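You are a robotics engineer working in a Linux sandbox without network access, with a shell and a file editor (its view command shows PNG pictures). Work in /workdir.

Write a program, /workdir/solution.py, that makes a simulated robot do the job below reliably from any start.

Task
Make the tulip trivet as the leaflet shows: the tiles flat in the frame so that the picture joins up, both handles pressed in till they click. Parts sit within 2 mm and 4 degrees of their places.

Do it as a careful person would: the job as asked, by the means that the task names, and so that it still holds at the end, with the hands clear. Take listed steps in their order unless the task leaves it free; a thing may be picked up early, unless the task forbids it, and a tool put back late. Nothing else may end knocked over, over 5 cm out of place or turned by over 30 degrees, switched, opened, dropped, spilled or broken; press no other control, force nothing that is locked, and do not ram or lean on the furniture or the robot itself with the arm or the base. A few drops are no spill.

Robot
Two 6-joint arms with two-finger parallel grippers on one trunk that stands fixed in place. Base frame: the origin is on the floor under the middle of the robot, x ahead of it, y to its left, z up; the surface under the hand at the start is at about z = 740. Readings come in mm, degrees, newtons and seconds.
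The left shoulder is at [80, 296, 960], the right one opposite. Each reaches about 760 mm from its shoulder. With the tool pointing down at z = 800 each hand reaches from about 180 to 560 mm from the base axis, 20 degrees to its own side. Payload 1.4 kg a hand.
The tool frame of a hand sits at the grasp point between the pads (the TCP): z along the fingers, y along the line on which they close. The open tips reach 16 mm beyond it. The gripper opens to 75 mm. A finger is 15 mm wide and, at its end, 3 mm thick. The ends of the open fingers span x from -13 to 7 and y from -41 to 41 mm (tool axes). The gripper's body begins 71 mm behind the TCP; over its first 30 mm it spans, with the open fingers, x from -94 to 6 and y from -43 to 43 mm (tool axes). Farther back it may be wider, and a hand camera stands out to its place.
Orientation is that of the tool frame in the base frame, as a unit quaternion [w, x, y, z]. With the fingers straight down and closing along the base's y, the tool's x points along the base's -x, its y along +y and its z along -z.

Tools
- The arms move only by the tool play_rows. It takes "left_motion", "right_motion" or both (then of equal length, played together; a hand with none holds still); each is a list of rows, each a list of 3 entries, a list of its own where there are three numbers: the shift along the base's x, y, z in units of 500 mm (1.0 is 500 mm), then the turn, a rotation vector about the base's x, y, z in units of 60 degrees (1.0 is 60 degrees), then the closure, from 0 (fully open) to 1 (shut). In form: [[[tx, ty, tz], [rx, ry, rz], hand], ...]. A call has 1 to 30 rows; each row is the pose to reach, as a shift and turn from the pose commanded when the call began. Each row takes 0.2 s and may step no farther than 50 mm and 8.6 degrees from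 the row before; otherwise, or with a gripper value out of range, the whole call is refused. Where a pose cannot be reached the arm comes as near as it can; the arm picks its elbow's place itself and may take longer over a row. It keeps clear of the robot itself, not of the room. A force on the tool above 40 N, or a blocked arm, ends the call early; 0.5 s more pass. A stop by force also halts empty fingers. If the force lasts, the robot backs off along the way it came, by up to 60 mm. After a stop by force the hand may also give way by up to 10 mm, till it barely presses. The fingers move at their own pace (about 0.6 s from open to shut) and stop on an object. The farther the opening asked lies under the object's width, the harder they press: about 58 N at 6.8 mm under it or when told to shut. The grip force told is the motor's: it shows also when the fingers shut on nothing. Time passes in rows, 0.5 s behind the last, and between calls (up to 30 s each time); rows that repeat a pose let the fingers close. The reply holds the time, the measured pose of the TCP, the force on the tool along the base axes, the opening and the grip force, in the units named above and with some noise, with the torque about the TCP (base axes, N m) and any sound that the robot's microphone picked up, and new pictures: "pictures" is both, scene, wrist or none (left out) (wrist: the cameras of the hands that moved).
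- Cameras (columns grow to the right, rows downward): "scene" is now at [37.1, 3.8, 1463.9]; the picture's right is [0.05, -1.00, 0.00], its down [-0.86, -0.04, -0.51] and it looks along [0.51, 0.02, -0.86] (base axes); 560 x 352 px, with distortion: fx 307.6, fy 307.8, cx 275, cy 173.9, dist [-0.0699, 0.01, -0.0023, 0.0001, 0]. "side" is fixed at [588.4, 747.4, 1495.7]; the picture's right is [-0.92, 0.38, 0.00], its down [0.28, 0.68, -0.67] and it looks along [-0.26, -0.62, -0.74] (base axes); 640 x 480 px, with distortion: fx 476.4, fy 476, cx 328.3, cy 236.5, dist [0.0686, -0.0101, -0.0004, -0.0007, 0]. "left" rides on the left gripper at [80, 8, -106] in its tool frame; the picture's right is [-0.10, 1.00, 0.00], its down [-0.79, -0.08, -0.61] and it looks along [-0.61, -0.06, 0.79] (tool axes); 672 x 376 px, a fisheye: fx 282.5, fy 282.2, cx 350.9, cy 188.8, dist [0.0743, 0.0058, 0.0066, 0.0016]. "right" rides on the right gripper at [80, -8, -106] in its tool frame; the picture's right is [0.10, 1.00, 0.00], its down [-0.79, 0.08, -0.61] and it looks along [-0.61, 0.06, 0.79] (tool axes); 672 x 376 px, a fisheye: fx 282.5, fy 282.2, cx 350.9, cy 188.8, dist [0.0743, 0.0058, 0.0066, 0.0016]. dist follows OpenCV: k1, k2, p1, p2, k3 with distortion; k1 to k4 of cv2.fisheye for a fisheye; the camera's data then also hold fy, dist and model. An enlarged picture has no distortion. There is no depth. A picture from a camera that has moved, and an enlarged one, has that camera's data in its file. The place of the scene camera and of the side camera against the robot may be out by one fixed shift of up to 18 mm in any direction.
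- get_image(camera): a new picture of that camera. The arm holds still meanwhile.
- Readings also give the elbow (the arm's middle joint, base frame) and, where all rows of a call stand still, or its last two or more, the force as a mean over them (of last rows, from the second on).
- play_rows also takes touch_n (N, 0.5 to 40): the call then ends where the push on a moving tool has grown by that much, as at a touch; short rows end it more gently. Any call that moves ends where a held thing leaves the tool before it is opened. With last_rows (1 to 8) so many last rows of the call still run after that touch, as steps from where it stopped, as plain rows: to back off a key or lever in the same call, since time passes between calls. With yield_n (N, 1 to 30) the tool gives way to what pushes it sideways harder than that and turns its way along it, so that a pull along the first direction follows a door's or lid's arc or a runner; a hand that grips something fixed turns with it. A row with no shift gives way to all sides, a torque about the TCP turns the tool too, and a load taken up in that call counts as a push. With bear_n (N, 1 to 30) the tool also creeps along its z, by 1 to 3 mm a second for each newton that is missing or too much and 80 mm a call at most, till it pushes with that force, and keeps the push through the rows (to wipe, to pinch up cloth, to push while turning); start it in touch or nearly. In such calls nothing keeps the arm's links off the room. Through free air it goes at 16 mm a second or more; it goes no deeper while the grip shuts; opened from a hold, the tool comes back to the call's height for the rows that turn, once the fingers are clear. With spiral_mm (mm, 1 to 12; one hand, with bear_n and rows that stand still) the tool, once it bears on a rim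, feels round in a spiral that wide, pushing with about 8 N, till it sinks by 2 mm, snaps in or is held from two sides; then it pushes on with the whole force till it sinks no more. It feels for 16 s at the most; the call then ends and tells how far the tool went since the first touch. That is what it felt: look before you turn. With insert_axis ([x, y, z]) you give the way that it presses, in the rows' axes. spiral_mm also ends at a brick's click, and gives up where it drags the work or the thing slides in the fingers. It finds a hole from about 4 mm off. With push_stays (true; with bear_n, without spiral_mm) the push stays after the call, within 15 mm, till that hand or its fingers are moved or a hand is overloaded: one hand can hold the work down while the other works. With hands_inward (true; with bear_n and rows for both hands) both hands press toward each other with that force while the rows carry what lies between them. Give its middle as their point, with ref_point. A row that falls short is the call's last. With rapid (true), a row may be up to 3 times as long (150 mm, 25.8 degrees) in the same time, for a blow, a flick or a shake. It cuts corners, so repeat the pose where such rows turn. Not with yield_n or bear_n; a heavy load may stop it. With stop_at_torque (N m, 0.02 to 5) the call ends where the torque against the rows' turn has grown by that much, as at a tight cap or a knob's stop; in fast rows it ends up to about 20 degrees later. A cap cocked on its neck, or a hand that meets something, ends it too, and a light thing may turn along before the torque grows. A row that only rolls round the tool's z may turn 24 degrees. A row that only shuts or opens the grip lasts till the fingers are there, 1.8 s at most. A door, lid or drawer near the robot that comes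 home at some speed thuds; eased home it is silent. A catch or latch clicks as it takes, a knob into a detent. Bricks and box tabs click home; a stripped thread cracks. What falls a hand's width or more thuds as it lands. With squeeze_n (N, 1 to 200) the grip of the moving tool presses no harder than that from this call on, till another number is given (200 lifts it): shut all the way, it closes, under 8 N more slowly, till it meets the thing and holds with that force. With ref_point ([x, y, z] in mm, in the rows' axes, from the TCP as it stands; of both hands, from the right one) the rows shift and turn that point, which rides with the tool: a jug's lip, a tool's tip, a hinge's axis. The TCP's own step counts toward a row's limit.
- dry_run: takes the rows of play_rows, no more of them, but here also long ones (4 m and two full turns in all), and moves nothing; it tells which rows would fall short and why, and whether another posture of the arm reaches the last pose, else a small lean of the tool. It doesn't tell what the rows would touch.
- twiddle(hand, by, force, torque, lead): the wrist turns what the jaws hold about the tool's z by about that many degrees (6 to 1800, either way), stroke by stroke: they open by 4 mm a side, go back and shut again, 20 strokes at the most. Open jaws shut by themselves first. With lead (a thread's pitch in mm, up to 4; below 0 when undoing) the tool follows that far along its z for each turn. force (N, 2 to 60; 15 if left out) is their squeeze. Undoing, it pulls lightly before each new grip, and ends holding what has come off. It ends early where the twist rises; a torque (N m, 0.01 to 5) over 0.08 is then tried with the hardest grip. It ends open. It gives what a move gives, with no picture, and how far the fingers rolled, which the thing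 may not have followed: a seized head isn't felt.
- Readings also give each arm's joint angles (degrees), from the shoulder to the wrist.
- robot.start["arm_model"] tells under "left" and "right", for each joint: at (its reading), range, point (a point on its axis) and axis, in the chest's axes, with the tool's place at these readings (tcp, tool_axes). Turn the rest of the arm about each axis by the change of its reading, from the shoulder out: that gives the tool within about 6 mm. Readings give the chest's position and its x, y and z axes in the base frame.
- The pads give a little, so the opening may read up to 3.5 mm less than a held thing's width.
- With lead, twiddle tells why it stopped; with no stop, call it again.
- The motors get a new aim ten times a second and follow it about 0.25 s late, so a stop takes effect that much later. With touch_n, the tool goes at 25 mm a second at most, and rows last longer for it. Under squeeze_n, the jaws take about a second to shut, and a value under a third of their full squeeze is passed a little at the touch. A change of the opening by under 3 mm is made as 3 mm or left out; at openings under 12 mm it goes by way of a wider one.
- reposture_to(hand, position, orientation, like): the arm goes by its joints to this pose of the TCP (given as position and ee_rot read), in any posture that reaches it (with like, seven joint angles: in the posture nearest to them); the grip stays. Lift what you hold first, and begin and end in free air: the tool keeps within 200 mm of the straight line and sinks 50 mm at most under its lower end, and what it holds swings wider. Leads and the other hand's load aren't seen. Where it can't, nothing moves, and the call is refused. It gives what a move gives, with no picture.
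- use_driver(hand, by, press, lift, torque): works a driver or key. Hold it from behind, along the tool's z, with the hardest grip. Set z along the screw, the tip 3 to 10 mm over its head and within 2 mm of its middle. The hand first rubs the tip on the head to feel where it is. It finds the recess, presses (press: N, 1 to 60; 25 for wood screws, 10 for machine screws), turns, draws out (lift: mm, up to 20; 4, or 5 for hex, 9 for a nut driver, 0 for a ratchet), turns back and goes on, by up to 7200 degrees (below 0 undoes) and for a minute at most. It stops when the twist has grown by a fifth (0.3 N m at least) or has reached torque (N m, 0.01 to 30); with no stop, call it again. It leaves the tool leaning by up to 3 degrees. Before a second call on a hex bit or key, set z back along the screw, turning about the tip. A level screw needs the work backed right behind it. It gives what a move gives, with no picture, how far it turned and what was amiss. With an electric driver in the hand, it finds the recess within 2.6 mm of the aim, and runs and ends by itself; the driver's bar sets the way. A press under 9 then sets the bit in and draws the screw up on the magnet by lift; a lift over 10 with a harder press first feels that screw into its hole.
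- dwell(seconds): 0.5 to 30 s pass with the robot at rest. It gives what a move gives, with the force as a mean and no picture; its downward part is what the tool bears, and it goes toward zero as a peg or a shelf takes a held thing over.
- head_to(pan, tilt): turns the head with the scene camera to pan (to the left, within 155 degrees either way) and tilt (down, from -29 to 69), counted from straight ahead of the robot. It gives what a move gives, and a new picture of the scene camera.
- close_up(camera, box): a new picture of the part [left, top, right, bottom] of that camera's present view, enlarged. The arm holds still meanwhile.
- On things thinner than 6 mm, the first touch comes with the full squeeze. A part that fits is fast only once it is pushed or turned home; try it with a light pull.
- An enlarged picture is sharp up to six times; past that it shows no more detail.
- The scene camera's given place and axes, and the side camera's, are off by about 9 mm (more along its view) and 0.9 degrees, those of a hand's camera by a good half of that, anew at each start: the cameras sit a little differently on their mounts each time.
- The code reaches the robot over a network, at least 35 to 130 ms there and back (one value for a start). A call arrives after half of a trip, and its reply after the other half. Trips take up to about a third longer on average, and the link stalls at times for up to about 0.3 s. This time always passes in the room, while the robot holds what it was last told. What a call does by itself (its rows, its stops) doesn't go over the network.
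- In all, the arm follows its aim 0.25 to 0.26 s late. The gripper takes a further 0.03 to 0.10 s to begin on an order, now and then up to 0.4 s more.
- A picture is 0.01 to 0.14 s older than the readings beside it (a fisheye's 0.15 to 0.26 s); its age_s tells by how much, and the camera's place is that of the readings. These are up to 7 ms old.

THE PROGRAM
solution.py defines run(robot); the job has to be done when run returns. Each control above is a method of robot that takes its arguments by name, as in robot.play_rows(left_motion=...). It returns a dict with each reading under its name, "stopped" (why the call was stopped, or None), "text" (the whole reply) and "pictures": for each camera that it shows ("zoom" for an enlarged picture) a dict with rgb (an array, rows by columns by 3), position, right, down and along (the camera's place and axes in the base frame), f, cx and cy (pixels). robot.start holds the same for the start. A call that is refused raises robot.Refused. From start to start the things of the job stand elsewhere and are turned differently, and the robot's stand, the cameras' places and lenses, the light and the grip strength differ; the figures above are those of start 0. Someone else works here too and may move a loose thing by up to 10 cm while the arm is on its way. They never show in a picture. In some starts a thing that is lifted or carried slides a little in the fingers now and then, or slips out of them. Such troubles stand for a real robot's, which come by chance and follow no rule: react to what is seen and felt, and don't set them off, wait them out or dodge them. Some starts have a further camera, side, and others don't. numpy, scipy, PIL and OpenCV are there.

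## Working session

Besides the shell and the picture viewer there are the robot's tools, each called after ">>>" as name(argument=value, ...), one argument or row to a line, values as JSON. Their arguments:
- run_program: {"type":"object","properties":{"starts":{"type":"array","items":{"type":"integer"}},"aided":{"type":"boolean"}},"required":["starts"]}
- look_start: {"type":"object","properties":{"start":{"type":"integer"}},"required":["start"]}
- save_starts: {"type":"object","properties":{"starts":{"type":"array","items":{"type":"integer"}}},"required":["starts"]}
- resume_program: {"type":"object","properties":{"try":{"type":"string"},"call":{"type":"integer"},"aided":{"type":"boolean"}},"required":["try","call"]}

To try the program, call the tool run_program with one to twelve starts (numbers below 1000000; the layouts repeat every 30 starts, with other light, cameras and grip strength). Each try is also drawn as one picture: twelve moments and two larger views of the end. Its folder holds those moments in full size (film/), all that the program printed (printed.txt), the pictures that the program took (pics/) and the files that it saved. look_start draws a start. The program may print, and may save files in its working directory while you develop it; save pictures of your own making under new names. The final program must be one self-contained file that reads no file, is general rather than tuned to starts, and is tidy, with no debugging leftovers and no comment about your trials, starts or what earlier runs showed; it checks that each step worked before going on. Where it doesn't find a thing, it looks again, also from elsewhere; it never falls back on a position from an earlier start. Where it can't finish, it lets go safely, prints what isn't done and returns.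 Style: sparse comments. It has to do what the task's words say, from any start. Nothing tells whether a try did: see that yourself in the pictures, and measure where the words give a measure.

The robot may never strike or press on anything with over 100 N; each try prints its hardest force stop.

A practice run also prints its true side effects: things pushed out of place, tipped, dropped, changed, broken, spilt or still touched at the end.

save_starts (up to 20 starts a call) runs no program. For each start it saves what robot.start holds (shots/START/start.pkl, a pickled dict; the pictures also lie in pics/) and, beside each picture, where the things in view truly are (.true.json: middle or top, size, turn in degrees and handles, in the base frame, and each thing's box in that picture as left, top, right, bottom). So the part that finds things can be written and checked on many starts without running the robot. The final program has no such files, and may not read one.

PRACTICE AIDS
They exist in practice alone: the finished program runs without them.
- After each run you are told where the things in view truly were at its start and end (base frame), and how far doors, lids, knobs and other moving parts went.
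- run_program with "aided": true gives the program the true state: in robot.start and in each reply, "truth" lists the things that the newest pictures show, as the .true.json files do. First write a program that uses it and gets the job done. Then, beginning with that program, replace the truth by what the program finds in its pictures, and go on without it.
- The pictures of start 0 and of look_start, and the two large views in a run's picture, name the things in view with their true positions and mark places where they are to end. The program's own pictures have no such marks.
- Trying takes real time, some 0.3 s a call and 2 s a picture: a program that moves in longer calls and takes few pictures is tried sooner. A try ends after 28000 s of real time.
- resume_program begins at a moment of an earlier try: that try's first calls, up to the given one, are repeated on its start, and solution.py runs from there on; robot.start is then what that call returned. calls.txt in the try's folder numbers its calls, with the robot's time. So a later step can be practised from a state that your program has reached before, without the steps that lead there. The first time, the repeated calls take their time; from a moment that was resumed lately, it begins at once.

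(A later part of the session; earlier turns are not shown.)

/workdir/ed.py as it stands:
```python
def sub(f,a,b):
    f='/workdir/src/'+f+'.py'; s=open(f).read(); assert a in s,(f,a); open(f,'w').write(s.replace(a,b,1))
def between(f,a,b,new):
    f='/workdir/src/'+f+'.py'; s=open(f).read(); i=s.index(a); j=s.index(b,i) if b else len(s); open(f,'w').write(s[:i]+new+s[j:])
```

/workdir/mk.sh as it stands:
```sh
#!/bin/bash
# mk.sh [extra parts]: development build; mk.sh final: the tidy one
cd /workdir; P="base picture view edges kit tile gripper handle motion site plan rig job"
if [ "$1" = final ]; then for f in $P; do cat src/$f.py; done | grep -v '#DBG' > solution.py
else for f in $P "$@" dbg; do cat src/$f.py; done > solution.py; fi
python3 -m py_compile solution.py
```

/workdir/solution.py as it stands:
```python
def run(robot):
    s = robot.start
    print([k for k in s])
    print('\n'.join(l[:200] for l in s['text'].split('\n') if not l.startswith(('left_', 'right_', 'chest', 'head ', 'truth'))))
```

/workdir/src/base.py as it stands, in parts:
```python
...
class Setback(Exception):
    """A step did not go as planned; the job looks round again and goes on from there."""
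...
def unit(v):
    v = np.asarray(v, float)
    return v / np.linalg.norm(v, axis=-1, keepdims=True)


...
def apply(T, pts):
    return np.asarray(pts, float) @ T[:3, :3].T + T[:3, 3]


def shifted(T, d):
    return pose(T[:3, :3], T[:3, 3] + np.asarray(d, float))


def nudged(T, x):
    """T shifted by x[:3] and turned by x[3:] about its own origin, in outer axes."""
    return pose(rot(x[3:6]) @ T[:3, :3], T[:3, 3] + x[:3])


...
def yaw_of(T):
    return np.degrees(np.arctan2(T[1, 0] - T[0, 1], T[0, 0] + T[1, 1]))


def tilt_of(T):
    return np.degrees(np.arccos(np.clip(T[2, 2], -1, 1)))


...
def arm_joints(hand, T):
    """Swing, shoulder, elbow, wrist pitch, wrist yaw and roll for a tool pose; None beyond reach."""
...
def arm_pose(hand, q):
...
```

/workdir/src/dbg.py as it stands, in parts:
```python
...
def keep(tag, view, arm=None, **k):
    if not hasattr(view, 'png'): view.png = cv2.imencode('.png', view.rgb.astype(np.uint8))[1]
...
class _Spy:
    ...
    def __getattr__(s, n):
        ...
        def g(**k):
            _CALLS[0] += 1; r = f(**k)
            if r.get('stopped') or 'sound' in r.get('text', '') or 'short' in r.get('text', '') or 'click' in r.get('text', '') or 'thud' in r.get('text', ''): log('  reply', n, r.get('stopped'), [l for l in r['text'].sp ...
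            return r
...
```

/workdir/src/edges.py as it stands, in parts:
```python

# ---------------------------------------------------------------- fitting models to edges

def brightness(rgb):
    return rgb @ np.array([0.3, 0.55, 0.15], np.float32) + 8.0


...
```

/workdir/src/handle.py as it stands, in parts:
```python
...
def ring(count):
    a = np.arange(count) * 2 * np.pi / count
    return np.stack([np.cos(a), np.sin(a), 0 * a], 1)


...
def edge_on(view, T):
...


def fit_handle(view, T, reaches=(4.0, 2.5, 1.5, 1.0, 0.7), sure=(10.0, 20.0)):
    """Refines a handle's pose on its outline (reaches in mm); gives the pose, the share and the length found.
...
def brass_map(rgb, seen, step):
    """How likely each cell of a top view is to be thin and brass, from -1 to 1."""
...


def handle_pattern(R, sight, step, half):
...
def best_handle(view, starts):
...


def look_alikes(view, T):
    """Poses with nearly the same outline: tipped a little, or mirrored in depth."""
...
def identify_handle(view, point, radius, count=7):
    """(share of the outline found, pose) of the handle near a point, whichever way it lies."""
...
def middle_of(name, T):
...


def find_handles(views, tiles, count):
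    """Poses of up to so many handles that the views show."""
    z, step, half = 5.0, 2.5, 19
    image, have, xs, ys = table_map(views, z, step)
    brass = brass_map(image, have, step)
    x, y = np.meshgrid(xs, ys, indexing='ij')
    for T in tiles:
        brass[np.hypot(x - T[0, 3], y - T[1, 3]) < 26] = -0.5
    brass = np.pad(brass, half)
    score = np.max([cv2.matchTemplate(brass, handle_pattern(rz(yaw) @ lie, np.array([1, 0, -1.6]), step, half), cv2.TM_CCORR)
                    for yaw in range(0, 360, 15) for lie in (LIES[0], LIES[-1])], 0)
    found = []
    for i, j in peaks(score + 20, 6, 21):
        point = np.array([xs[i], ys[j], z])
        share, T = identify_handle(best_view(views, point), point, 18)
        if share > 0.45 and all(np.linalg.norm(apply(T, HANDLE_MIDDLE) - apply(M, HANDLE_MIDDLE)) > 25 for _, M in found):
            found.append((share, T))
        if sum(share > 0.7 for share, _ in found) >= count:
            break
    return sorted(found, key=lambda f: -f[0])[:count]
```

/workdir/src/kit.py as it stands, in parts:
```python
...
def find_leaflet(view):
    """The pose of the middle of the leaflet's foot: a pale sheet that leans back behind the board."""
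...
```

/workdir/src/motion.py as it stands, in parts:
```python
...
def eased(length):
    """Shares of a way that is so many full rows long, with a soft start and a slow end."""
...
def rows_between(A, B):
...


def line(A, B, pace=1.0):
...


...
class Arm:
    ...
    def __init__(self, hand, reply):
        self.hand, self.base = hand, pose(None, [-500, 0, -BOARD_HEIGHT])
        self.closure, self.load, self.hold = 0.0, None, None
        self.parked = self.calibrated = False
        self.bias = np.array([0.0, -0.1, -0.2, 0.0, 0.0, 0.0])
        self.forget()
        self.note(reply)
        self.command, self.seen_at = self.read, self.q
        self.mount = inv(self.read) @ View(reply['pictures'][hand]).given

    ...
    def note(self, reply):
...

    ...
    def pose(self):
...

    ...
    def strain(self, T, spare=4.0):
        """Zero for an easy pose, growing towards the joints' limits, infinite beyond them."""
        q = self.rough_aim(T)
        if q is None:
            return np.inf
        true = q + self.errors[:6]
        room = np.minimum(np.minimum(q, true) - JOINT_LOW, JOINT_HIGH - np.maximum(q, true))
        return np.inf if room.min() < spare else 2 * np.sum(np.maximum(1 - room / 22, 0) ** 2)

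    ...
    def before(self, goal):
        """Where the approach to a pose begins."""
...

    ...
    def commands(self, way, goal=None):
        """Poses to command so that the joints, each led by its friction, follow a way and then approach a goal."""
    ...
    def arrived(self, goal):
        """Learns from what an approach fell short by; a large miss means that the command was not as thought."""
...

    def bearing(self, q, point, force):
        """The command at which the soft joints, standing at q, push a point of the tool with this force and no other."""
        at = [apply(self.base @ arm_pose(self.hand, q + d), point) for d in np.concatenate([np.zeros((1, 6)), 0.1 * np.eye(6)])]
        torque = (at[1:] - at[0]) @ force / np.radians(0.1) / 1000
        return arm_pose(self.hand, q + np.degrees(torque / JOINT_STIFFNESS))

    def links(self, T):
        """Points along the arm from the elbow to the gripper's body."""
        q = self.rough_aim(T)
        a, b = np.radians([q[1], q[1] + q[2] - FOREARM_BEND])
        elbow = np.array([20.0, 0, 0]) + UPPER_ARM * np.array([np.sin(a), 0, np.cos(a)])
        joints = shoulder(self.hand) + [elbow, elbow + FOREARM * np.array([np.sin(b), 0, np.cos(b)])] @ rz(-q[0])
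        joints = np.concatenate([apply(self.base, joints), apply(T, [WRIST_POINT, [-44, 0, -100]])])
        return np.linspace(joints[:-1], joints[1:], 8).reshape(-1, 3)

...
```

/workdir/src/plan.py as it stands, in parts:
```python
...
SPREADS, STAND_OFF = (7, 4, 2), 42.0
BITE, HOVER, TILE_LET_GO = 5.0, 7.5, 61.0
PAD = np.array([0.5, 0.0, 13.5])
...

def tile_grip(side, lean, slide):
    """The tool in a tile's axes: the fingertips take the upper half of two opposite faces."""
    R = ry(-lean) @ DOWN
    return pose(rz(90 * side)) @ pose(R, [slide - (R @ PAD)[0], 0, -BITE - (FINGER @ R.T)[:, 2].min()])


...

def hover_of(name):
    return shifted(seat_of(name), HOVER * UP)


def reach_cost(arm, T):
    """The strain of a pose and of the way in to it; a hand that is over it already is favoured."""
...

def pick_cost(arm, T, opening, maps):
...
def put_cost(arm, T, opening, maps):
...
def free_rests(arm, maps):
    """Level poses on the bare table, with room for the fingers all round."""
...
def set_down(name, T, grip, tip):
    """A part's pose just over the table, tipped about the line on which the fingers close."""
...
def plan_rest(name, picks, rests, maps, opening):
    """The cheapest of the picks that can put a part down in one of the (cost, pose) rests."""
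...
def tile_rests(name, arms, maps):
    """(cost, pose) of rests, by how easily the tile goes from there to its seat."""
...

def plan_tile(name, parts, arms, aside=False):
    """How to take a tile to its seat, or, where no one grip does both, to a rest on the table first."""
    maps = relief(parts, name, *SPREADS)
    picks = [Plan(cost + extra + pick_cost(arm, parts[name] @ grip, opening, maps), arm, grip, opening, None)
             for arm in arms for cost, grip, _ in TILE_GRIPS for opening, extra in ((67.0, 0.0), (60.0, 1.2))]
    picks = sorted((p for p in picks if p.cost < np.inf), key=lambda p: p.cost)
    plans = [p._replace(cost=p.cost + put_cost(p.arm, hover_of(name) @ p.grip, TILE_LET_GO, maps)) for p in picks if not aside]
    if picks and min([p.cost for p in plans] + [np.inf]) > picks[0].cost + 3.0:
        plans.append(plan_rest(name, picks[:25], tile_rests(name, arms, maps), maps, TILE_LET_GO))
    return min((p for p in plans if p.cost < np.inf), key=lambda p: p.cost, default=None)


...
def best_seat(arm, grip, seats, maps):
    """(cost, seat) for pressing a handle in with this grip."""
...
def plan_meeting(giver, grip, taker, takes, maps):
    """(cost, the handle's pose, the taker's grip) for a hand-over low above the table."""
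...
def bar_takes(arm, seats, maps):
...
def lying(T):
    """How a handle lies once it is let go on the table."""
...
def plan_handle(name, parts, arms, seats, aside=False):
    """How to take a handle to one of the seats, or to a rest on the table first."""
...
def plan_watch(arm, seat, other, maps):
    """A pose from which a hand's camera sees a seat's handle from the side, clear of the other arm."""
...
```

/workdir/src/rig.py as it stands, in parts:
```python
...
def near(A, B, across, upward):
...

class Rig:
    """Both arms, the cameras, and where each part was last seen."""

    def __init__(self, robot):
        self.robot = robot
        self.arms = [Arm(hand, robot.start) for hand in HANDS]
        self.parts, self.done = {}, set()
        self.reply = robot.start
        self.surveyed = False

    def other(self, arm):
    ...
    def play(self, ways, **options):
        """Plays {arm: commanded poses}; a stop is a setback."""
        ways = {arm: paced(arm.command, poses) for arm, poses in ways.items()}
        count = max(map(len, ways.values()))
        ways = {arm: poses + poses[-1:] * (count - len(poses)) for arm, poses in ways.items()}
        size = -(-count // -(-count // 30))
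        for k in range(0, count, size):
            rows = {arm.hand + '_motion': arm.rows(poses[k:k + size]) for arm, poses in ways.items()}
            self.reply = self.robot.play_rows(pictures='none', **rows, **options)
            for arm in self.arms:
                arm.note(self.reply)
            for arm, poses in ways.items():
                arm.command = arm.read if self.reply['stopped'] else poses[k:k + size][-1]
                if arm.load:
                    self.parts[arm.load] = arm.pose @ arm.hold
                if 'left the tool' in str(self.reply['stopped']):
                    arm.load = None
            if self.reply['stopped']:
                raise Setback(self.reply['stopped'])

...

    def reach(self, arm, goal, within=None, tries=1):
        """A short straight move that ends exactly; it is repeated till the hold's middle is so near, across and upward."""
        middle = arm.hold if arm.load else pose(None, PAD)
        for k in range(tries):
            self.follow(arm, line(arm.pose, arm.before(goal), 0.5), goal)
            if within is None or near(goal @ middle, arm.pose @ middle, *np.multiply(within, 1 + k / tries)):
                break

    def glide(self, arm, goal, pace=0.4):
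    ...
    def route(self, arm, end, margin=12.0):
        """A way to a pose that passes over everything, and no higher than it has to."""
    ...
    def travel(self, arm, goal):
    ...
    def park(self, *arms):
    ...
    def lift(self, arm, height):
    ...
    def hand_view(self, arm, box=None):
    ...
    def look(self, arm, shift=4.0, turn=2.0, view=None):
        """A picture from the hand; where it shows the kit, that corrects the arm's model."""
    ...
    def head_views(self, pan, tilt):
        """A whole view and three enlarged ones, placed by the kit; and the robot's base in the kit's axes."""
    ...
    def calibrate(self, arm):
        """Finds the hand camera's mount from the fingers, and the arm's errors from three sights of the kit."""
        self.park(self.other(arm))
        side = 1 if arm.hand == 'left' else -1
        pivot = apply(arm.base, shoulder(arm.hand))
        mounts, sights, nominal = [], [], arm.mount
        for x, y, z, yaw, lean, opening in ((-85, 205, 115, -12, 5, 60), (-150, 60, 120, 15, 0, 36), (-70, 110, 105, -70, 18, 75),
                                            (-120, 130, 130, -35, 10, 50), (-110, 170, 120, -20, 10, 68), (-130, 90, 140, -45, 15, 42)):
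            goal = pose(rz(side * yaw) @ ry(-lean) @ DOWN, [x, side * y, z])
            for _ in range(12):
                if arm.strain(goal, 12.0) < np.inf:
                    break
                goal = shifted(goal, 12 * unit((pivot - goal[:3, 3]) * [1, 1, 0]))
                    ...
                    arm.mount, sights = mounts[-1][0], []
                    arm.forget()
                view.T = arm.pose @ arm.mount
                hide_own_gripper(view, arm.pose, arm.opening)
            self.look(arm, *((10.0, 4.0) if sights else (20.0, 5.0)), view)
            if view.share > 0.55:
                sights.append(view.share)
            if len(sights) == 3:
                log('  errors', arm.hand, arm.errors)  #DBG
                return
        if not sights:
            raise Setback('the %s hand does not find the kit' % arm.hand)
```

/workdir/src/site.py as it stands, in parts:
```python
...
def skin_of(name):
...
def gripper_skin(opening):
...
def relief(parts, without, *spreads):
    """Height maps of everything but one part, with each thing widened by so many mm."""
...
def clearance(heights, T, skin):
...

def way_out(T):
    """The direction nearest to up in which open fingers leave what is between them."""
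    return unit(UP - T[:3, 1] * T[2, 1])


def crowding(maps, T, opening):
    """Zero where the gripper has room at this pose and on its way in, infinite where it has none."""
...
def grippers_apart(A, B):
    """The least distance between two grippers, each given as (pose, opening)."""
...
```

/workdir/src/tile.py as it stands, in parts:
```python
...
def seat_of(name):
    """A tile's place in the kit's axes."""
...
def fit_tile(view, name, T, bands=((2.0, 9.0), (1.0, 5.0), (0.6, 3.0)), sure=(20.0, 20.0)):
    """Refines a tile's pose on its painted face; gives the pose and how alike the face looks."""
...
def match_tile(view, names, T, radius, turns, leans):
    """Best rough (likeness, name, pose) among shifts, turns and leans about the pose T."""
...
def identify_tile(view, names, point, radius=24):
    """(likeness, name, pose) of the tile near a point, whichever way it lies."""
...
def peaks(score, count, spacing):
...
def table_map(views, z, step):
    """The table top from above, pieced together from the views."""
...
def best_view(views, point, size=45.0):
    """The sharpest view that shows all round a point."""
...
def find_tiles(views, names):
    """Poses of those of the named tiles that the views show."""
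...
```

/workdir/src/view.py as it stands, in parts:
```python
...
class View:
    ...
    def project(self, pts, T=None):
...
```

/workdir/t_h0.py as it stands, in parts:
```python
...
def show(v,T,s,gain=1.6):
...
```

```bash
cd /workdir && python3 - <<'E'
from ed import *
between('motion', "    def bearing(self, q, point, force):", "    def links(self, T):", '''    def bearing(self, command, force):
        """The command, changed so that the soft joints push the load or the fingertips straight down with this force."""
        q, point = arm_joints(self.hand, command), self.hold[:3, 3] if self.load else PAD
        sink = np.array([apply(command, point)[2] - apply(arm_pose(self.hand, q + d), point)[2] for d in 0.1 * np.eye(6)])
        return arm_pose(self.hand, q + np.degrees(force * sink / np.radians(0.1) / 1000 / JOINT_STIFFNESS))

''')
sub('motion', "        self.parked = self.calibrated = False\n", "        self.parked = self.calibrated = False\n        self.mishaps = []\n")
sub('motion', '''        """Zero for an easy pose, growing towards the joints' limits, infinite beyond them."""''', '''        """Zero for an easy pose; more towards the joints' limits or where a step went wrong; infinite beyond the limits."""''')
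sub('motion', "        return np.inf if room.min() < spare else 2 * np.sum(np.maximum(1 - room / 22, 0) ** 2)",
"""        if room.min() < spare:
            return np.inf
        return 2 * np.sum(np.maximum(1 - room / 22, 0) ** 2) + sum(1.5 * np.exp(-np.sum((q - m) ** 2) / 400) for m in self.mishaps)""")

# rig
between('rig', "            for arm in self.arms:\n                arm.note(self.reply)", "    def reach(self", '''            self.heard += str(self.reply.get('heard', ''))
            for arm in self.arms:
                arm.note(self.reply)
            for arm, poses in ways.items():
                arm.command = arm.read if self.reply['stopped'] else poses[k:k + size][-1]
            for arm in self.arms:
                if arm.load:
                    self.parts[arm.load] = arm.pose @ arm.hold
                    if not fills(arm.load, arm.opening):
                        name, arm.load = arm.load, None
                        raise Setback('the %s slipped out' % name)
            if self.reply['stopped']:
                raise Setback(self.reply['stopped'])

    def follow(self, arm, way, goal=None, push=0.0):
        arm.parked = False
        self.play({arm: [arm.bearing(T, push) if push else T for T in arm.commands(way, goal)]})
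        if goal is not None:
            log('  go', arm.hand, gap(goal, arm.pose), arm.bias)  #DBG
            arm.arrived(goal)

''')
sub('rig', "        self.reply = robot.start\n", "        self.reply, self.heard = robot.start, ''\n")
sub('rig', "class Rig:", '''def fills(name, opening):
    """Whether fingers that are shut this far can have that part between them."""
    return 49 < opening < 57 if name in TILES else 2.5 < opening < 11


class Rig:''')

# plan
between('plan', "def tile_grip(side, lean, slide):", "def hover_of", '''def tile_grip(yaw, lean, slide, bite):
    """The tool in a tile's axes, with the fingertips so far below the painted face."""
    R = ry(-lean) @ DOWN
    return pose(rz(yaw)) @ pose(R, [slide - (R @ PAD)[0], 0, -bite - (FINGER @ R.T)[:, 2].min()])


TILE_GRIPS = [((abs(lean - 5) / 20) ** 3 + (slide / 9) ** 2, tile_grip(yaw, lean, slide, BITE), slide)
              for yaw in range(0, 360, 90) for lean in range(-30, 51, 10) for slide in (0, 8, -8, 16, -16)]
RUBS = [((lean / 25) ** 2 + abs(slide) / 8, tile_grip(yaw, lean, slide, 0.0))
        for yaw in range(0, 360, 20) for lean in (0, 14, 28, 42) for slide in (0, -14)]


''')
between('plan', "def plan_tile(name", "\n\n# ------", '''def tile_picks(T, arms, maps):
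    """Plans for taking a tile by two opposite faces, cheapest first; with less bite where there is no room for the full one."""
    for rise in (0.0, 1.8):
        picks = [Plan(cost + extra + pick_cost(arm, T @ shifted(grip, rise * UP), opening, maps), arm, shifted(grip, rise * UP), opening, None)
                 for arm in arms for cost, grip, _ in TILE_GRIPS for opening, extra in ((67.0, 0.0), (60.0, 1.2))]
        picks = sorted((p for p in picks if p.cost < np.inf), key=lambda p: p.cost)
        if picks:
            break
    return picks


def plan_tile(name, parts, arms, aside=False):
    """How to take a tile to its seat, or, where no one grip does both, to a rest on the table first."""
    maps = relief(parts, name, *SPREADS)
    picks = tile_picks(parts[name], arms, maps)
    plans = [p._replace(cost=p.cost + put_cost(p.arm, hover_of(name) @ p.grip, TILE_LET_GO, maps)) for p in picks if not aside]
    if picks and min([p.cost for p in plans] + [np.inf]) > picks[0].cost + 3.0:
        plans.append(plan_rest(name, picks[:25], tile_rests(name, arms, maps), maps, TILE_LET_GO))
    return min((p for p in plans if p.cost < np.inf), key=lambda p: p.cost, default=None)


def plan_rub(T, end, arms, maps):
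    """How to rest the fingertips on a tile's face and draw it to another pose."""
    best = Plan(np.inf, None, None, None, None)
    for arm, (cost, grip) in itertools.product(arms, RUBS):
        cost += reach_cost(arm, T @ grip) + arm.strain(end @ grip)
        if cost < best.cost:
            cost += max(crowding(maps, shifted(M, 2 * UP) @ grip, RUB_OPENING) for M in (T, end))
            best = min(best, Plan(cost, arm, grip, RUB_OPENING, end), key=lambda p: p.cost)
    return best if best.cost < np.inf else None


def plan_drag(name, parts, arms):
    """How to draw a tile that no grip reaches to where one does."""
    T, maps = parts[name], relief(parts, name, *SPREADS)
    bare, = relief(parts, name, 0)
    floor = min(clearance(bare, T, TILE_SKIN), 0) - 2.0
    plans = []
    for d in ring(12):
        free = next(s for s in range(8, 110, 4) if s > 100 or clearance(bare, shifted(T, s * d), TILE_SKIN) < floor) - 8
        for length in {min(free, 35), free} if free > 10 else ():
            end = shifted(T, length * d)
            picks = tile_picks(end, arms, maps)
            rub = picks and plan_rub(T, end, arms, maps)
            if rub:
                plans.append(rub._replace(cost=rub.cost + picks[0].cost + length / 50))
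    return min(plans, key=lambda p: p.cost, default=None)
''')
sub('plan', "BITE, HOVER, TILE_LET_GO = 5.0, 7.5, 61.0", "BITE, HOVER, TILE_LET_GO, RUB_OPENING = 5.0, 7.5, 61.0, 22.0")
sub('site', "def way_out(T):", '''def resting(name, T, eye, heights):
    """The pose, slid along the line of sight till the part is no longer sunk into what is under it."""
    core = skin_of(name) * [0.7, 0.7, 1] if name in TILES else SPINE[SPINE[:, 2] > COLLAR_Z]
    step = unit(eye - T[:3, 3])
    return next(shifted(T, s * step) for s in range(61) if s == 60 or clearance(heights, shifted(T, s * step), core) > -3.0)


def way_out(T):''')
E
cat > src/job.py <<'E'


# ---------------------------------------------------------------- the job

ORDER = [TILES[k] for k in (1, 0, 2, 4, 3, 5)] + list(HANDLES)
TILE_SQUEEZE, TUBE_SQUEEZE, RUB_FORCE = 25, 200, 5.0
SETBACKS = 30


def backed(T, distance):
    return shifted(T, -distance * T[:3, 2])


def holes_under(T):
    """The seat whose holes hold the pins of a handle with this pose, or None."""
    seats = (seat @ turn for seat in HANDLE_SEATS for turn in (np.eye(4), FLIP))
    return next((seat for seat in seats if near(seat, T, 6.0, 4.5) and tilt_of(T) < 12), None)


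class Job(Rig):

    def __init__(self, robot):
        super().__init__(robot)
        self.eased = dict.fromkeys(TILES, 0)

    def gather(self, views, found):
        """Adds the parts that are still missing and that these views show."""
        for name in self.done - set(found):
            T = self.parts[name]
            if name in HANDLES or fit_tile(best_view(views, T[:3, 3]), name, T, sure=(1.0, 1.0))[1] > 0.62:
                found[name] = T
        new = find_tiles(views, [name for name in TILES if name not in found])
        missing = [name for name in HANDLES if name not in found]
        if missing:
            new.update(zip(missing, find_handles(views, found | new, len(missing))))
        for name, T in new.items():
            found[name] = resting(name, T, views[0].T[:3, 3], *relief(found, name, 0))
        return all(name in found for name in ORDER)

    def views_round(self):
        """Views of the table: from the head at several angles, then from the hands."""
        for pan, tilt in ((0, 58), (14, 52), (-14, 52), (0, 66)):
            views, base = self.head_views(pan, tilt)
            if views and LEAFLET not in self.parts:
                self.arms[0].base = self.arms[1].base = base
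                self.parts[LEAFLET] = find_leaflet(views[0])
            if views:
                yield views
        for arm, side in zip(self.arms, (1, -1)) if LEAFLET in self.parts else ():
            self.calibrate(arm)
            for x, y, yaw in ((300, 60, -30), (450, 130, -20), (450, 380, 20), (330, 430, 40)):
                self.travel(arm, arm.base @ pose(rz(side * yaw) @ ry(-25) @ DOWN, [x, side * y, BOARD_HEIGHT + 170]))
                yield [self.look(arm)]
            self.park(arm)

    def survey(self):
        self.park(*self.arms)
        found = {}
        complete = any(self.gather(views, found) for views in self.views_round())
        self.done = {name for name in self.done if found.get(name) is self.parts[name]}
        self.parts = found | {name: T for name, T in self.parts.items() if name == LEAFLET}
        log('survey', {n[:6]: (T[:3, 3].round().tolist(), round(tilt_of(T))) for n, T in found.items() if n not in self.done})  #DBG
        if LEAFLET not in self.parts:
            raise Setback('the kit is not in sight')
        return complete

    def spot_tile(self, view, name, T, radius):
        M, alike = fit_tile(view, name, T)
        if alike < 0.8:
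            M, alike = fit_tile(view, name, match_tile(view, [name], T, np.clip(radius, 12, 30), range(-16, 17, 8), LEVEL)[2])
        if alike < 0.7 and radius:
            alike, _, M = identify_tile(view, [name], T[:3, 3], radius)
            if M is not None:
                M, alike = fit_tile(view, name, M)
        keep('tile', view, name=name, T=T, M=M, share=alike)  #DBG
        log('  spot', name, alike, None if M is None else gap(T, M))  #DBG
        return M if alike > 0.62 else None

    def spot_handle(self, arm, view, name, T, radius):
        M, share, _ = fit_handle(view, T)
        if radius and not edge_on(view, T):
            M, share, _ = best_handle(view, look_alikes(view, T) + [M])
        if share < 0.65:
            M, share, _ = best_handle(view, [M] + [shifted(T, d) for d in 5 * ring(6) @ view.T[:3, :3].T])
        for reach in (20, radius):
            if share < 0.65 and 20 <= reach <= radius:
                share, M = max((share, M), identify_handle(view, middle_of(name, T), reach), key=lambda f: f[0])
        uv = view.project(HANDLE_SKIN, M)
        box = np.clip([*uv.min(0) - 14, *uv.max(0) + 14], 0, [view.w, view.h] * 2)
        if min(box[2:] - box[:2]) > 30:
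            view = self.hand_view(arm, box)
            M, share, _ = fit_handle(view, M)
        keep('handle', view, name=name, T=T, M=M, share=share)  #DBG
        log('  spot', arm.hand, name, share, edge_on(view, M), gap(T, M))  #DBG
        twins = [middle_of(n, self.parts[n]) for n in HANDLES if n != name and n in self.parts]
        return M if share > 0.55 and all(np.linalg.norm(middle_of(name, M) - p) > 15 for p in twins) else None

    def sight(self, arm, name, radius=0):
        """Looks from the hand and notes where a part is; it is sought so far round where it should be."""
        view = self.look(arm)
        holders = [a for a in self.arms if a.load == name]
        T = holders[0].pose @ holders[0].hold if holders else self.parts[name]
        T = self.spot_tile(view, name, T, radius) if name in TILES else self.spot_handle(arm, view, name, T, radius)
        if T is None:
            raise Setback('the %s is not where it was' % name)
        self.parts[name] = T
        for holder in holders:
            holder.hold = inv(holder.pose) @ T
        return T

    def free_seats(self):
        return [S for S in HANDLE_SEATS if not any(near(S, pose(None, self.parts[n][:3, 3]), 20, 20) for n in self.done)]

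    def plan(self, name, aside=False):
        if name in TILES:
            return plan_tile(name, self.parts, self.arms, aside)
        return plan_handle(name, self.parts, self.arms, self.free_seats(), aside)

    def close_in(self, name, planner):
        """Brings a hand down round a part, or onto it; gives the plan that was followed."""
        for attempt in range(5):
            plan = planner()
            if plan is None:
                return None
            log('plan', name, plan.arm.hand, plan.cost, plan.opening, 'lean', 180 - tilt_of(self.parts[name] @ plan.grip), apply(plan.grip, PAD), plan.rest is not None)  #DBG
            arm, goal = plan.arm, self.parts[name] @ plan.grip
            above = shifted(goal, STAND_OFF * way_out(goal))
            if attempt and rows_between(arm.pose, above) < 1.7 and abs(arm.opening - plan.opening) < 10:
                break
            if attempt == 4:
                raise Setback('the %s does not hold still' % name)
            self.park(self.other(arm))
            arm.closure = 1 - plan.opening / 75
            self.travel(arm, above)
            self.sight(arm, name, 110)
        arm.closure = 1 - plan.opening / 75
        self.follow(arm, line(arm.pose, above, 0.5) + line(above, arm.before(goal), 0.5), goal)
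        return plan

    def pick(self, name, aside=False):
        """Takes a part up; gives the plan that was followed, or None where no grip reaches it."""
        plan = self.close_in(name, lambda: self.plan(name, aside))
        if plan is None:
            return None
        arm, (upward, turned) = plan.arm, (1.1, 3) if name in TILES else (2.0, 6)
        for attempt in range(4):
            goal = self.sight(arm, name) @ plan.grip
            shift, turn = gap(goal, arm.pose)
            log('  at grip', shift, turn)  #DBG
            if np.linalg.norm(shift[:2]) < 2.0 + 0.3 * attempt and abs(shift[2]) < upward + 0.3 * attempt and np.linalg.norm(turn) < turned:
                break
            if attempt == 3 or np.linalg.norm(shift) > 12:
                raise Setback('the fingers do not get round the %s' % name)
            self.reach(arm, goal, (1.5, upward), 3)
        self.take(arm, name)
        return plan

    def take(self, arm, name):
        self.grip(arm, 0, squeeze_n=TILE_SQUEEZE if name in TILES else TUBE_SQUEEZE)
        log('  gripped', arm.opening, self.reply[arm.hand + '_grip_force'])  #DBG
        if not fills(name, arm.opening):
            raise Setback('the fingers missed the %s' % name)
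        arm.load, arm.hold = name, inv(arm.pose) @ self.parts[name]

    def let_go(self, arm, opening):
        arm.load = None
        self.grip(arm, opening)
        self.lift(arm, 30)

    def put_down(self, arm, rest):
        name = arm.load
        grip = inv(arm.hold)
        self.travel(arm, shifted(rest, 12 * UP) @ grip)
        try:
            self.sight(arm, name)
        except Setback:
            pass
        self.reach(arm, set_down(name, rest @ grip @ arm.hold, inv(arm.hold), 0) @ inv(arm.hold))
        rest = self.parts[name]
        self.let_go(arm, 64 if name in TILES else TUBE_OPENING)
        self.parts[name] = pose(rz(yaw_of(rest)), [*rest[:2, 3], TABLE + TILE_THICK]) if name in TILES else lying(rest)

    def seat_tile(self, arm):
        name = arm.load
        hover, maps = hover_of(name), relief(self.parts, name, 2)
        self.travel(arm, shifted(hover, 5 * UP) @ inv(arm.hold))
        self.sight(arm, name)
        for attempt in range(6):
            goal = hover @ inv(arm.hold)
            if arm.strain(goal, 1.0) == np.inf or clearance(maps[0], goal, gripper_skin(TILE_LET_GO)) < -1.5:
                raise Setback('the %s has shifted in the fingers' % name)
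            self.reach(arm, goal, (0.55, 1.6), 8)
            T = self.sight(arm, name)
            log('  at hover', gap(hover, T), arm.q)  #DBG
            if near(hover, T, 0.9 + 0.15 * attempt, 2.6):
                break
        if not near(hover, T, 4.0, 6.0):
            raise Setback('the %s does not come over its pocket' % name)
        self.let_go(arm, TILE_LET_GO)
        self.parts[name] = seat_of(name)
        self.check(arm, name)
        log('SEAT', name, arm.hand, attempt, gap(hover, T)[0], '->', gap(seat_of(name), self.parts[name]), name in self.done)  #DBG

    def check(self, arm, name):
        """Notes a tile as done if it lies flat in its pocket."""
        T, loose = self.sight(arm, name, 30), min(self.eased[name], 2)
        if near(seat_of(name), T, 2.0 + 0.3 * loose, 1.2 + 0.3 * loose) and tilt_of(T) < 1.8 + 0.5 * loose:
            self.done.add(name)

    def rub(self, name, plan, way):
        """Draws a tile through these poses, with the fingertips bearing on its face."""
        self.follow(plan.arm, [T @ plan.grip for T in way[:1] * 4 + way], push=RUB_FORCE)
        self.parts[name] = way[-1]
        self.lift(plan.arm, 35)

    def ease_in(self, name):
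        """Works a tile that has caught on a rim into its pocket."""
        seat = seat_of(name)
        self.eased[name] += 1
        plan = self.close_in(name, lambda: plan_rub(self.parts[name], seat, self.arms, relief(self.parts, name, *SPREADS))
                             if near(seat, self.parts[name], 20, 15) else None)
        if plan:
            T = self.parts[name]
            heading = np.arctan2(*(seat[1::-1, 3] - T[1::-1, 3]))
            circle = [nudged(seat, np.array([3 * np.cos(a), 3 * np.sin(a), 0, 0, 0, 2.5 * np.sin(2 * (a - heading))]))
                      for a in heading + np.linspace(0, 2 * np.pi, 17)]
            self.rub(name, plan, line(T, circle[0], 0.06) + circle + line(circle[-1], seat, 0.06))
            self.check(plan.arm, name)
            log('EASE', name, gap(seat, T), '->', gap(seat, self.parts[name]), name in self.done)  #DBG

    def make_room(self, name):
        """For a part that no grip reaches: draws it to where one does, or takes a neighbour away."""
        drag = plan_drag(name, self.parts, self.arms) if name in TILES else None
        log('Room for', name, self.parts[name][:3, 3], drag and drag.rest[:3, 3])  #DBG
        if drag:
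            way = gap(self.parts[name], drag.rest)[0]
            plan = self.close_in(name, lambda: plan_rub(self.parts[name], shifted(self.parts[name], way), self.arms, relief(self.parts, name, *SPREADS)))
            if plan:
                self.rub(name, plan, line(self.parts[name], plan.rest, 0.2))
                return self.sight(plan.arm, name, 110)
        middle = middle_of(name, self.parts[name])
        away = {n: np.linalg.norm(middle_of(n, self.parts[n]) - middle) for n in ORDER if n != name and n in self.parts.keys() - self.done}
        for other in sorted(away, key=away.get):
            plan = away[other] < 130 and self.pick(other, aside=True)
            if plan:
                return self.put_down(plan.arm, plan.rest)
        raise Setback('no grip reaches the %s' % name)

    def hand_over(self, giver, meeting, grip):
        name, taker = giver.load, self.other(giver)
        self.travel(giver, meeting @ inv(giver.hold))
        goal = self.sight(giver, name) @ grip
        taker.closure = 1 - TUBE_OPENING / 75
        self.follow(taker, self.route(taker, backed(goal, 90)) + line(backed(goal, 90), backed(goal, 32), 0.4))
        for attempt in range(7):
            goal = self.sight(taker, name) @ grip
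            shift, turn = gap(goal @ pose(None, PAD), taker.pose @ pose(None, PAD))
            shift = shift @ goal[:3, :3]
            log('  at meeting', shift, turn, grippers_apart((giver.pose, 8), (taker.pose, taker.opening)))  #DBG
            if np.abs(shift).max() < 1.6 + 0.25 * attempt and np.linalg.norm(turn) < 4:
                break
            self.glide(taker, backed(goal, 20) if shift[2] < -15 and np.abs(shift[:2]).max() > 4 else goal)
        else:
            raise Setback('the hands do not meet')
        self.take(taker, name)
        giver.load = None
        self.grip(giver, TUBE_LET_GO)
        self.glide(giver, backed(giver.pose, 50))
        self.sight(giver, name)
        self.sight(taker, name)
        self.park(giver)
        return taker

    def seat_handle(self, arm):
        name, seats = arm.load, self.free_seats()
        if holes_under(self.parts[name]) is not None:
            return self.press(arm, holes_under(self.parts[name]))
        self.lift(arm, 22)
        self.sight(arm, name, 10)
        maps = relief(self.parts, name, *SPREADS)
        if best_seat(arm, inv(arm.hold), seats, maps)[0] == np.inf:
            cost, meeting, grip = plan_meeting(arm, inv(arm.hold), self.other(arm), bar_takes(self.other(arm), seats, maps), maps)
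            if meeting is None:
                raise Setback('the %s cannot be handed over as it is held' % name)
            arm = self.hand_over(arm, meeting, grip)
        cost, seat = best_seat(arm, inv(arm.hold), seats, maps)
        if cost == np.inf:
            raise Setback('the %s cannot be set in as it is held' % name)
        self.travel(arm, shifted(seat, 21 * UP) @ inv(arm.hold))
        self.look(arm)
        watcher = self.watch(self.other(arm), seat)
        for attempt in range(3):
            if self.insert(arm, seat, watcher):
                return self.press(arm, seat)
            self.glide(arm, shifted(seat, 18 * UP) @ inv(arm.hold), 0.2)
        raise Setback('the pins do not find their holes')

    def watch(self, arm, seat):
        goal = plan_watch(arm, seat, self.other(arm), relief(self.parts, None, 10))
        if goal is None:
            raise Setback('the %s hand cannot look on' % arm.hand)
        arm.closure = 0.0
        self.travel(arm, goal)
        return arm

    def insert(self, arm, seat, watcher):
        """Lines the pins up over their holes, seen from both hands, and lets them in; tells whether they went."""
        name, hover = arm.load, shifted(seat, 14 * UP)
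        for attempt in range(6):
            self.sight(watcher, name)
            T = self.sight(arm, name)
            log('  at hover', gap(hover, T), arm.q)  #DBG
            if attempt and near(hover, T, 1.0 + 0.25 * attempt, 3.0) and tilt_of(T) < 3:
                break
            self.reach(arm, hover @ inv(arm.hold), (0.8, 2.0), 6)
        self.glide(arm, shifted(seat, 2 * UP) @ inv(arm.hold), 0.1)
        self.play({arm: line(arm.command, arm.bearing(arm.read, 7), 0.15)})
        log('  inserted', gap(seat, self.sight(watcher, name)))  #DBG
        return holes_under(self.sight(watcher, name)) is not None

    def press(self, arm, seat):
        """Pushes harder and harder till the click is heard, and lets go."""
        name, easy, self.heard = arm.load, arm.read, ''
        try:
            for force in (14, 18, 22, 25, 28, 31, 34, 37, 40):
                self.play({arm: line(arm.command, arm.bearing(arm.read, force), 0.2)})
                log('  press', force, gap(seat, arm.pose @ arm.hold), arm.force, self.heard)  #DBG
                if 'snap' in self.heard or 'click' in self.heard:
                    break
        finally:
            if 'snap' in self.heard or 'click' in self.heard:
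                self.done.add(name)
            log('PRESS', name, arm.hand, force, arm.force, self.heard)  #DBG
            arm.load, self.parts[name] = None, seat
        self.play({arm: line(arm.command, easy, 0.4)})
        self.let_go(arm, TUBE_OPENING)
        self.park(self.other(arm))

    def place(self, name):
        if name in TILES and near(seat_of(name), self.parts[name], 15, 15) and (self.eased[name] % 3 < 2 or not self.plan(name)):
            return self.ease_in(name)
        plan = self.pick(name)
        if plan is None:
            self.make_room(name)
        elif plan.rest is not None:
            self.put_down(plan.arm, plan.rest)
        elif name in TILES:
            self.eased[name] = 0
            self.seat_tile(plan.arm)
        else:
            self.seat_handle(plan.arm)

    def recover(self):
        """Draws empty hands away, and lays what is held on the table."""
        for arm in self.arms:
            if arm.load in HANDLES and holes_under(self.parts[arm.load]) is not None:
                arm.load = None
        for arm in self.arms:
            if not arm.load and not arm.parked:
                self.grip(arm, min(arm.opening + 9, 75))
                self.glide(arm, backed(arm.pose, 45))
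        self.park(*(arm for arm in self.arms if not arm.load))
        for arm in self.arms:
            if arm.load:
                self.lift(arm, 15)
                name, maps = arm.load, relief(self.parts, arm.load, *SPREADS)
                R = np.eye(3) if name in TILES else self.parts[name][:3, :3]
                rests = [(0.0, T @ pose(R, -R @ middle_of(name, np.eye(4)))) for T in free_rests(arm, maps)]
                rest = plan_rest(name, [Plan(0.0, arm, inv(arm.hold), 0, None)], rests, maps, arm.opening + 10).rest
                if rest is None:
                    self.glide(arm, shifted(arm.pose, (2 - clearance(maps[2], self.parts[name], skin_of(name))) * UP))
                    self.let_go(arm, min(arm.opening + 9, 75))
                else:
                    self.put_down(arm, rest)

    def work(self):
        """Looks round and places what is not done yet; tells whether all was done already."""
        self.survey()
        todo = [name for name in ORDER if name not in self.done]
        for arm in self.arms:
            self.calibrate(arm)
        for name in todo:
            if name not in self.parts:
                raise Setback('the %s is not in sight' % name)
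            for _ in range(5):
                if name not in self.done:
                    self.place(name)
            if name not in self.done:
                raise Setback('the %s does not go in' % name)
        return not todo

    def run(self):
        troubled = False
        for _ in range(SETBACKS):
            try:
                if troubled:
                    self.recover()
                troubled = False
                if self.work():
                    return print('The trivet is made.')
            except (Setback, self.robot.Refused, np.linalg.LinAlgError) as trouble:
                print('Setback:', trouble)
                log('setback:', trouble)  #DBG
                troubled = True
                for arm in self.arms:
                    arm.mishaps += [] if arm.parked else [arm.q]
        try:
            self.recover()
            self.park(*self.arms)
        except (Setback, self.robot.Refused) as trouble:
            print('Setback:', trouble)
        print('Not done:', ', '.join(name for name in ORDER if name not in self.done))


def run(robot):
    Job(robot).run()
E
python3 - <<'E'
import sys; sys.path.insert(0,'/workdir')
from ed import *
between('handle', "def find_handles(views, tiles, count):", None, '''def find_handles(views, known, count):
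    """Poses of up to so many handles that the views show, other than those among the known parts."""
    z, step, half = 5.0, 2.5, 19
    image, have, xs, ys = table_map(views, z, step)
    brass = brass_map(image, have, step)
    x, y = np.meshgrid(xs, ys, indexing='ij')
    for name, T in known.items():
        if name in TILES and (name == TILES[0] or T[2, 3] < FRAME_TOP):
            brass[np.hypot(x - T[0, 3], y - T[1, 3]) < 26] = -0.5
    brass = np.pad(brass, half)
    score = np.max([cv2.matchTemplate(brass, handle_pattern(rz(yaw) @ lie, np.array([1, 0, -1.6]), step, half), cv2.TM_CCORR)
                    for yaw in range(0, 360, 15) for lie in (LIES[0], LIES[-1])], 0)
    taken, found = [T for name, T in known.items() if name in HANDLES], []
    for i, j in peaks(score + 20, 7, 21):
        point = np.array([xs[i], ys[j], z])
        share, T = identify_handle(best_view(views, point), point, 18)
        if share > 0.45 and all(abs(np.cross(unit(apply(M, HANDLE_MIDDLE) - views[0].T[:3, 3]), apply(T, HANDLE_MIDDLE) - apply(M, HANDLE_MIDDLE))).sum() > 25 for M in taken):
            found.append((share, T))
            taken.append(T)
        if sum(share > 0.7 for share, _ in found) >= count:
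            break
    return sorted((T for _, T in sorted(found, key=lambda f: -f[0])[:count]), key=lambda T: abs(abs(T[1, 3]) - HOLE_Y) + abs(T[0, 3]))
''')
sub('handle', "        if share > 0.45 and all(abs(np.cross(unit(apply(M, HANDLE_MIDDLE) - views[0].T[:3, 3]), apply(T, HANDLE_MIDDLE) - apply(M, HANDLE_MIDDLE))).sum() > 25 for M in taken):",
 "        if share > 0.45 and all(sight_gap(views[0], apply(T, HANDLE_MIDDLE), apply(M, HANDLE_MIDDLE)) > 22 for M in taken):")
sub('handle', "def find_handles(", '''def sight_gap(view, a, b):
    """How far apart two points are across the line of sight."""
    return np.linalg.norm(np.cross(unit(a - view.T[:3, 3]), b - a))


def find_handles(''')
sub('rig', "        self.surveyed = False\n", "")
sub('rig', '''three sights of the kit."""
''', '''three sights of the kit."""
        if arm.calibrated:
            return
''')
sub('rig', '''                log('  errors', arm.hand, arm.errors)  #DBG
                return
        if not sights:
            raise Setback('the %s hand does not find the kit' % arm.hand)
''', '''                break
        log('  errors', arm.hand, arm.errors)  #DBG
        if not sights:
            raise Setback('the %s hand does not find the kit' % arm.hand)
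        arm.calibrated = True
''')
between('dbg', "            if r.get('stopped') or", "            return r", """            if r.get('stopped') or r.get('heard') or 'short' in r.get('text', ''): log('  reply', n, [l[:200] for l in r['text'].split('\\n') if not l.startswith(('left_', 'right_', 'chest', 'head ', 'truth', 'clock', 'left joints', 'right joints', 'stops so'))])
            if r.get('stopped') or 'thud' in str(r.get('heard')): print(' ', _CALLS[0], str(r.get('stopped'))[:90], r.get('heard'))
""")
E
./mk.sh && echo ok
```

```text
ok
```

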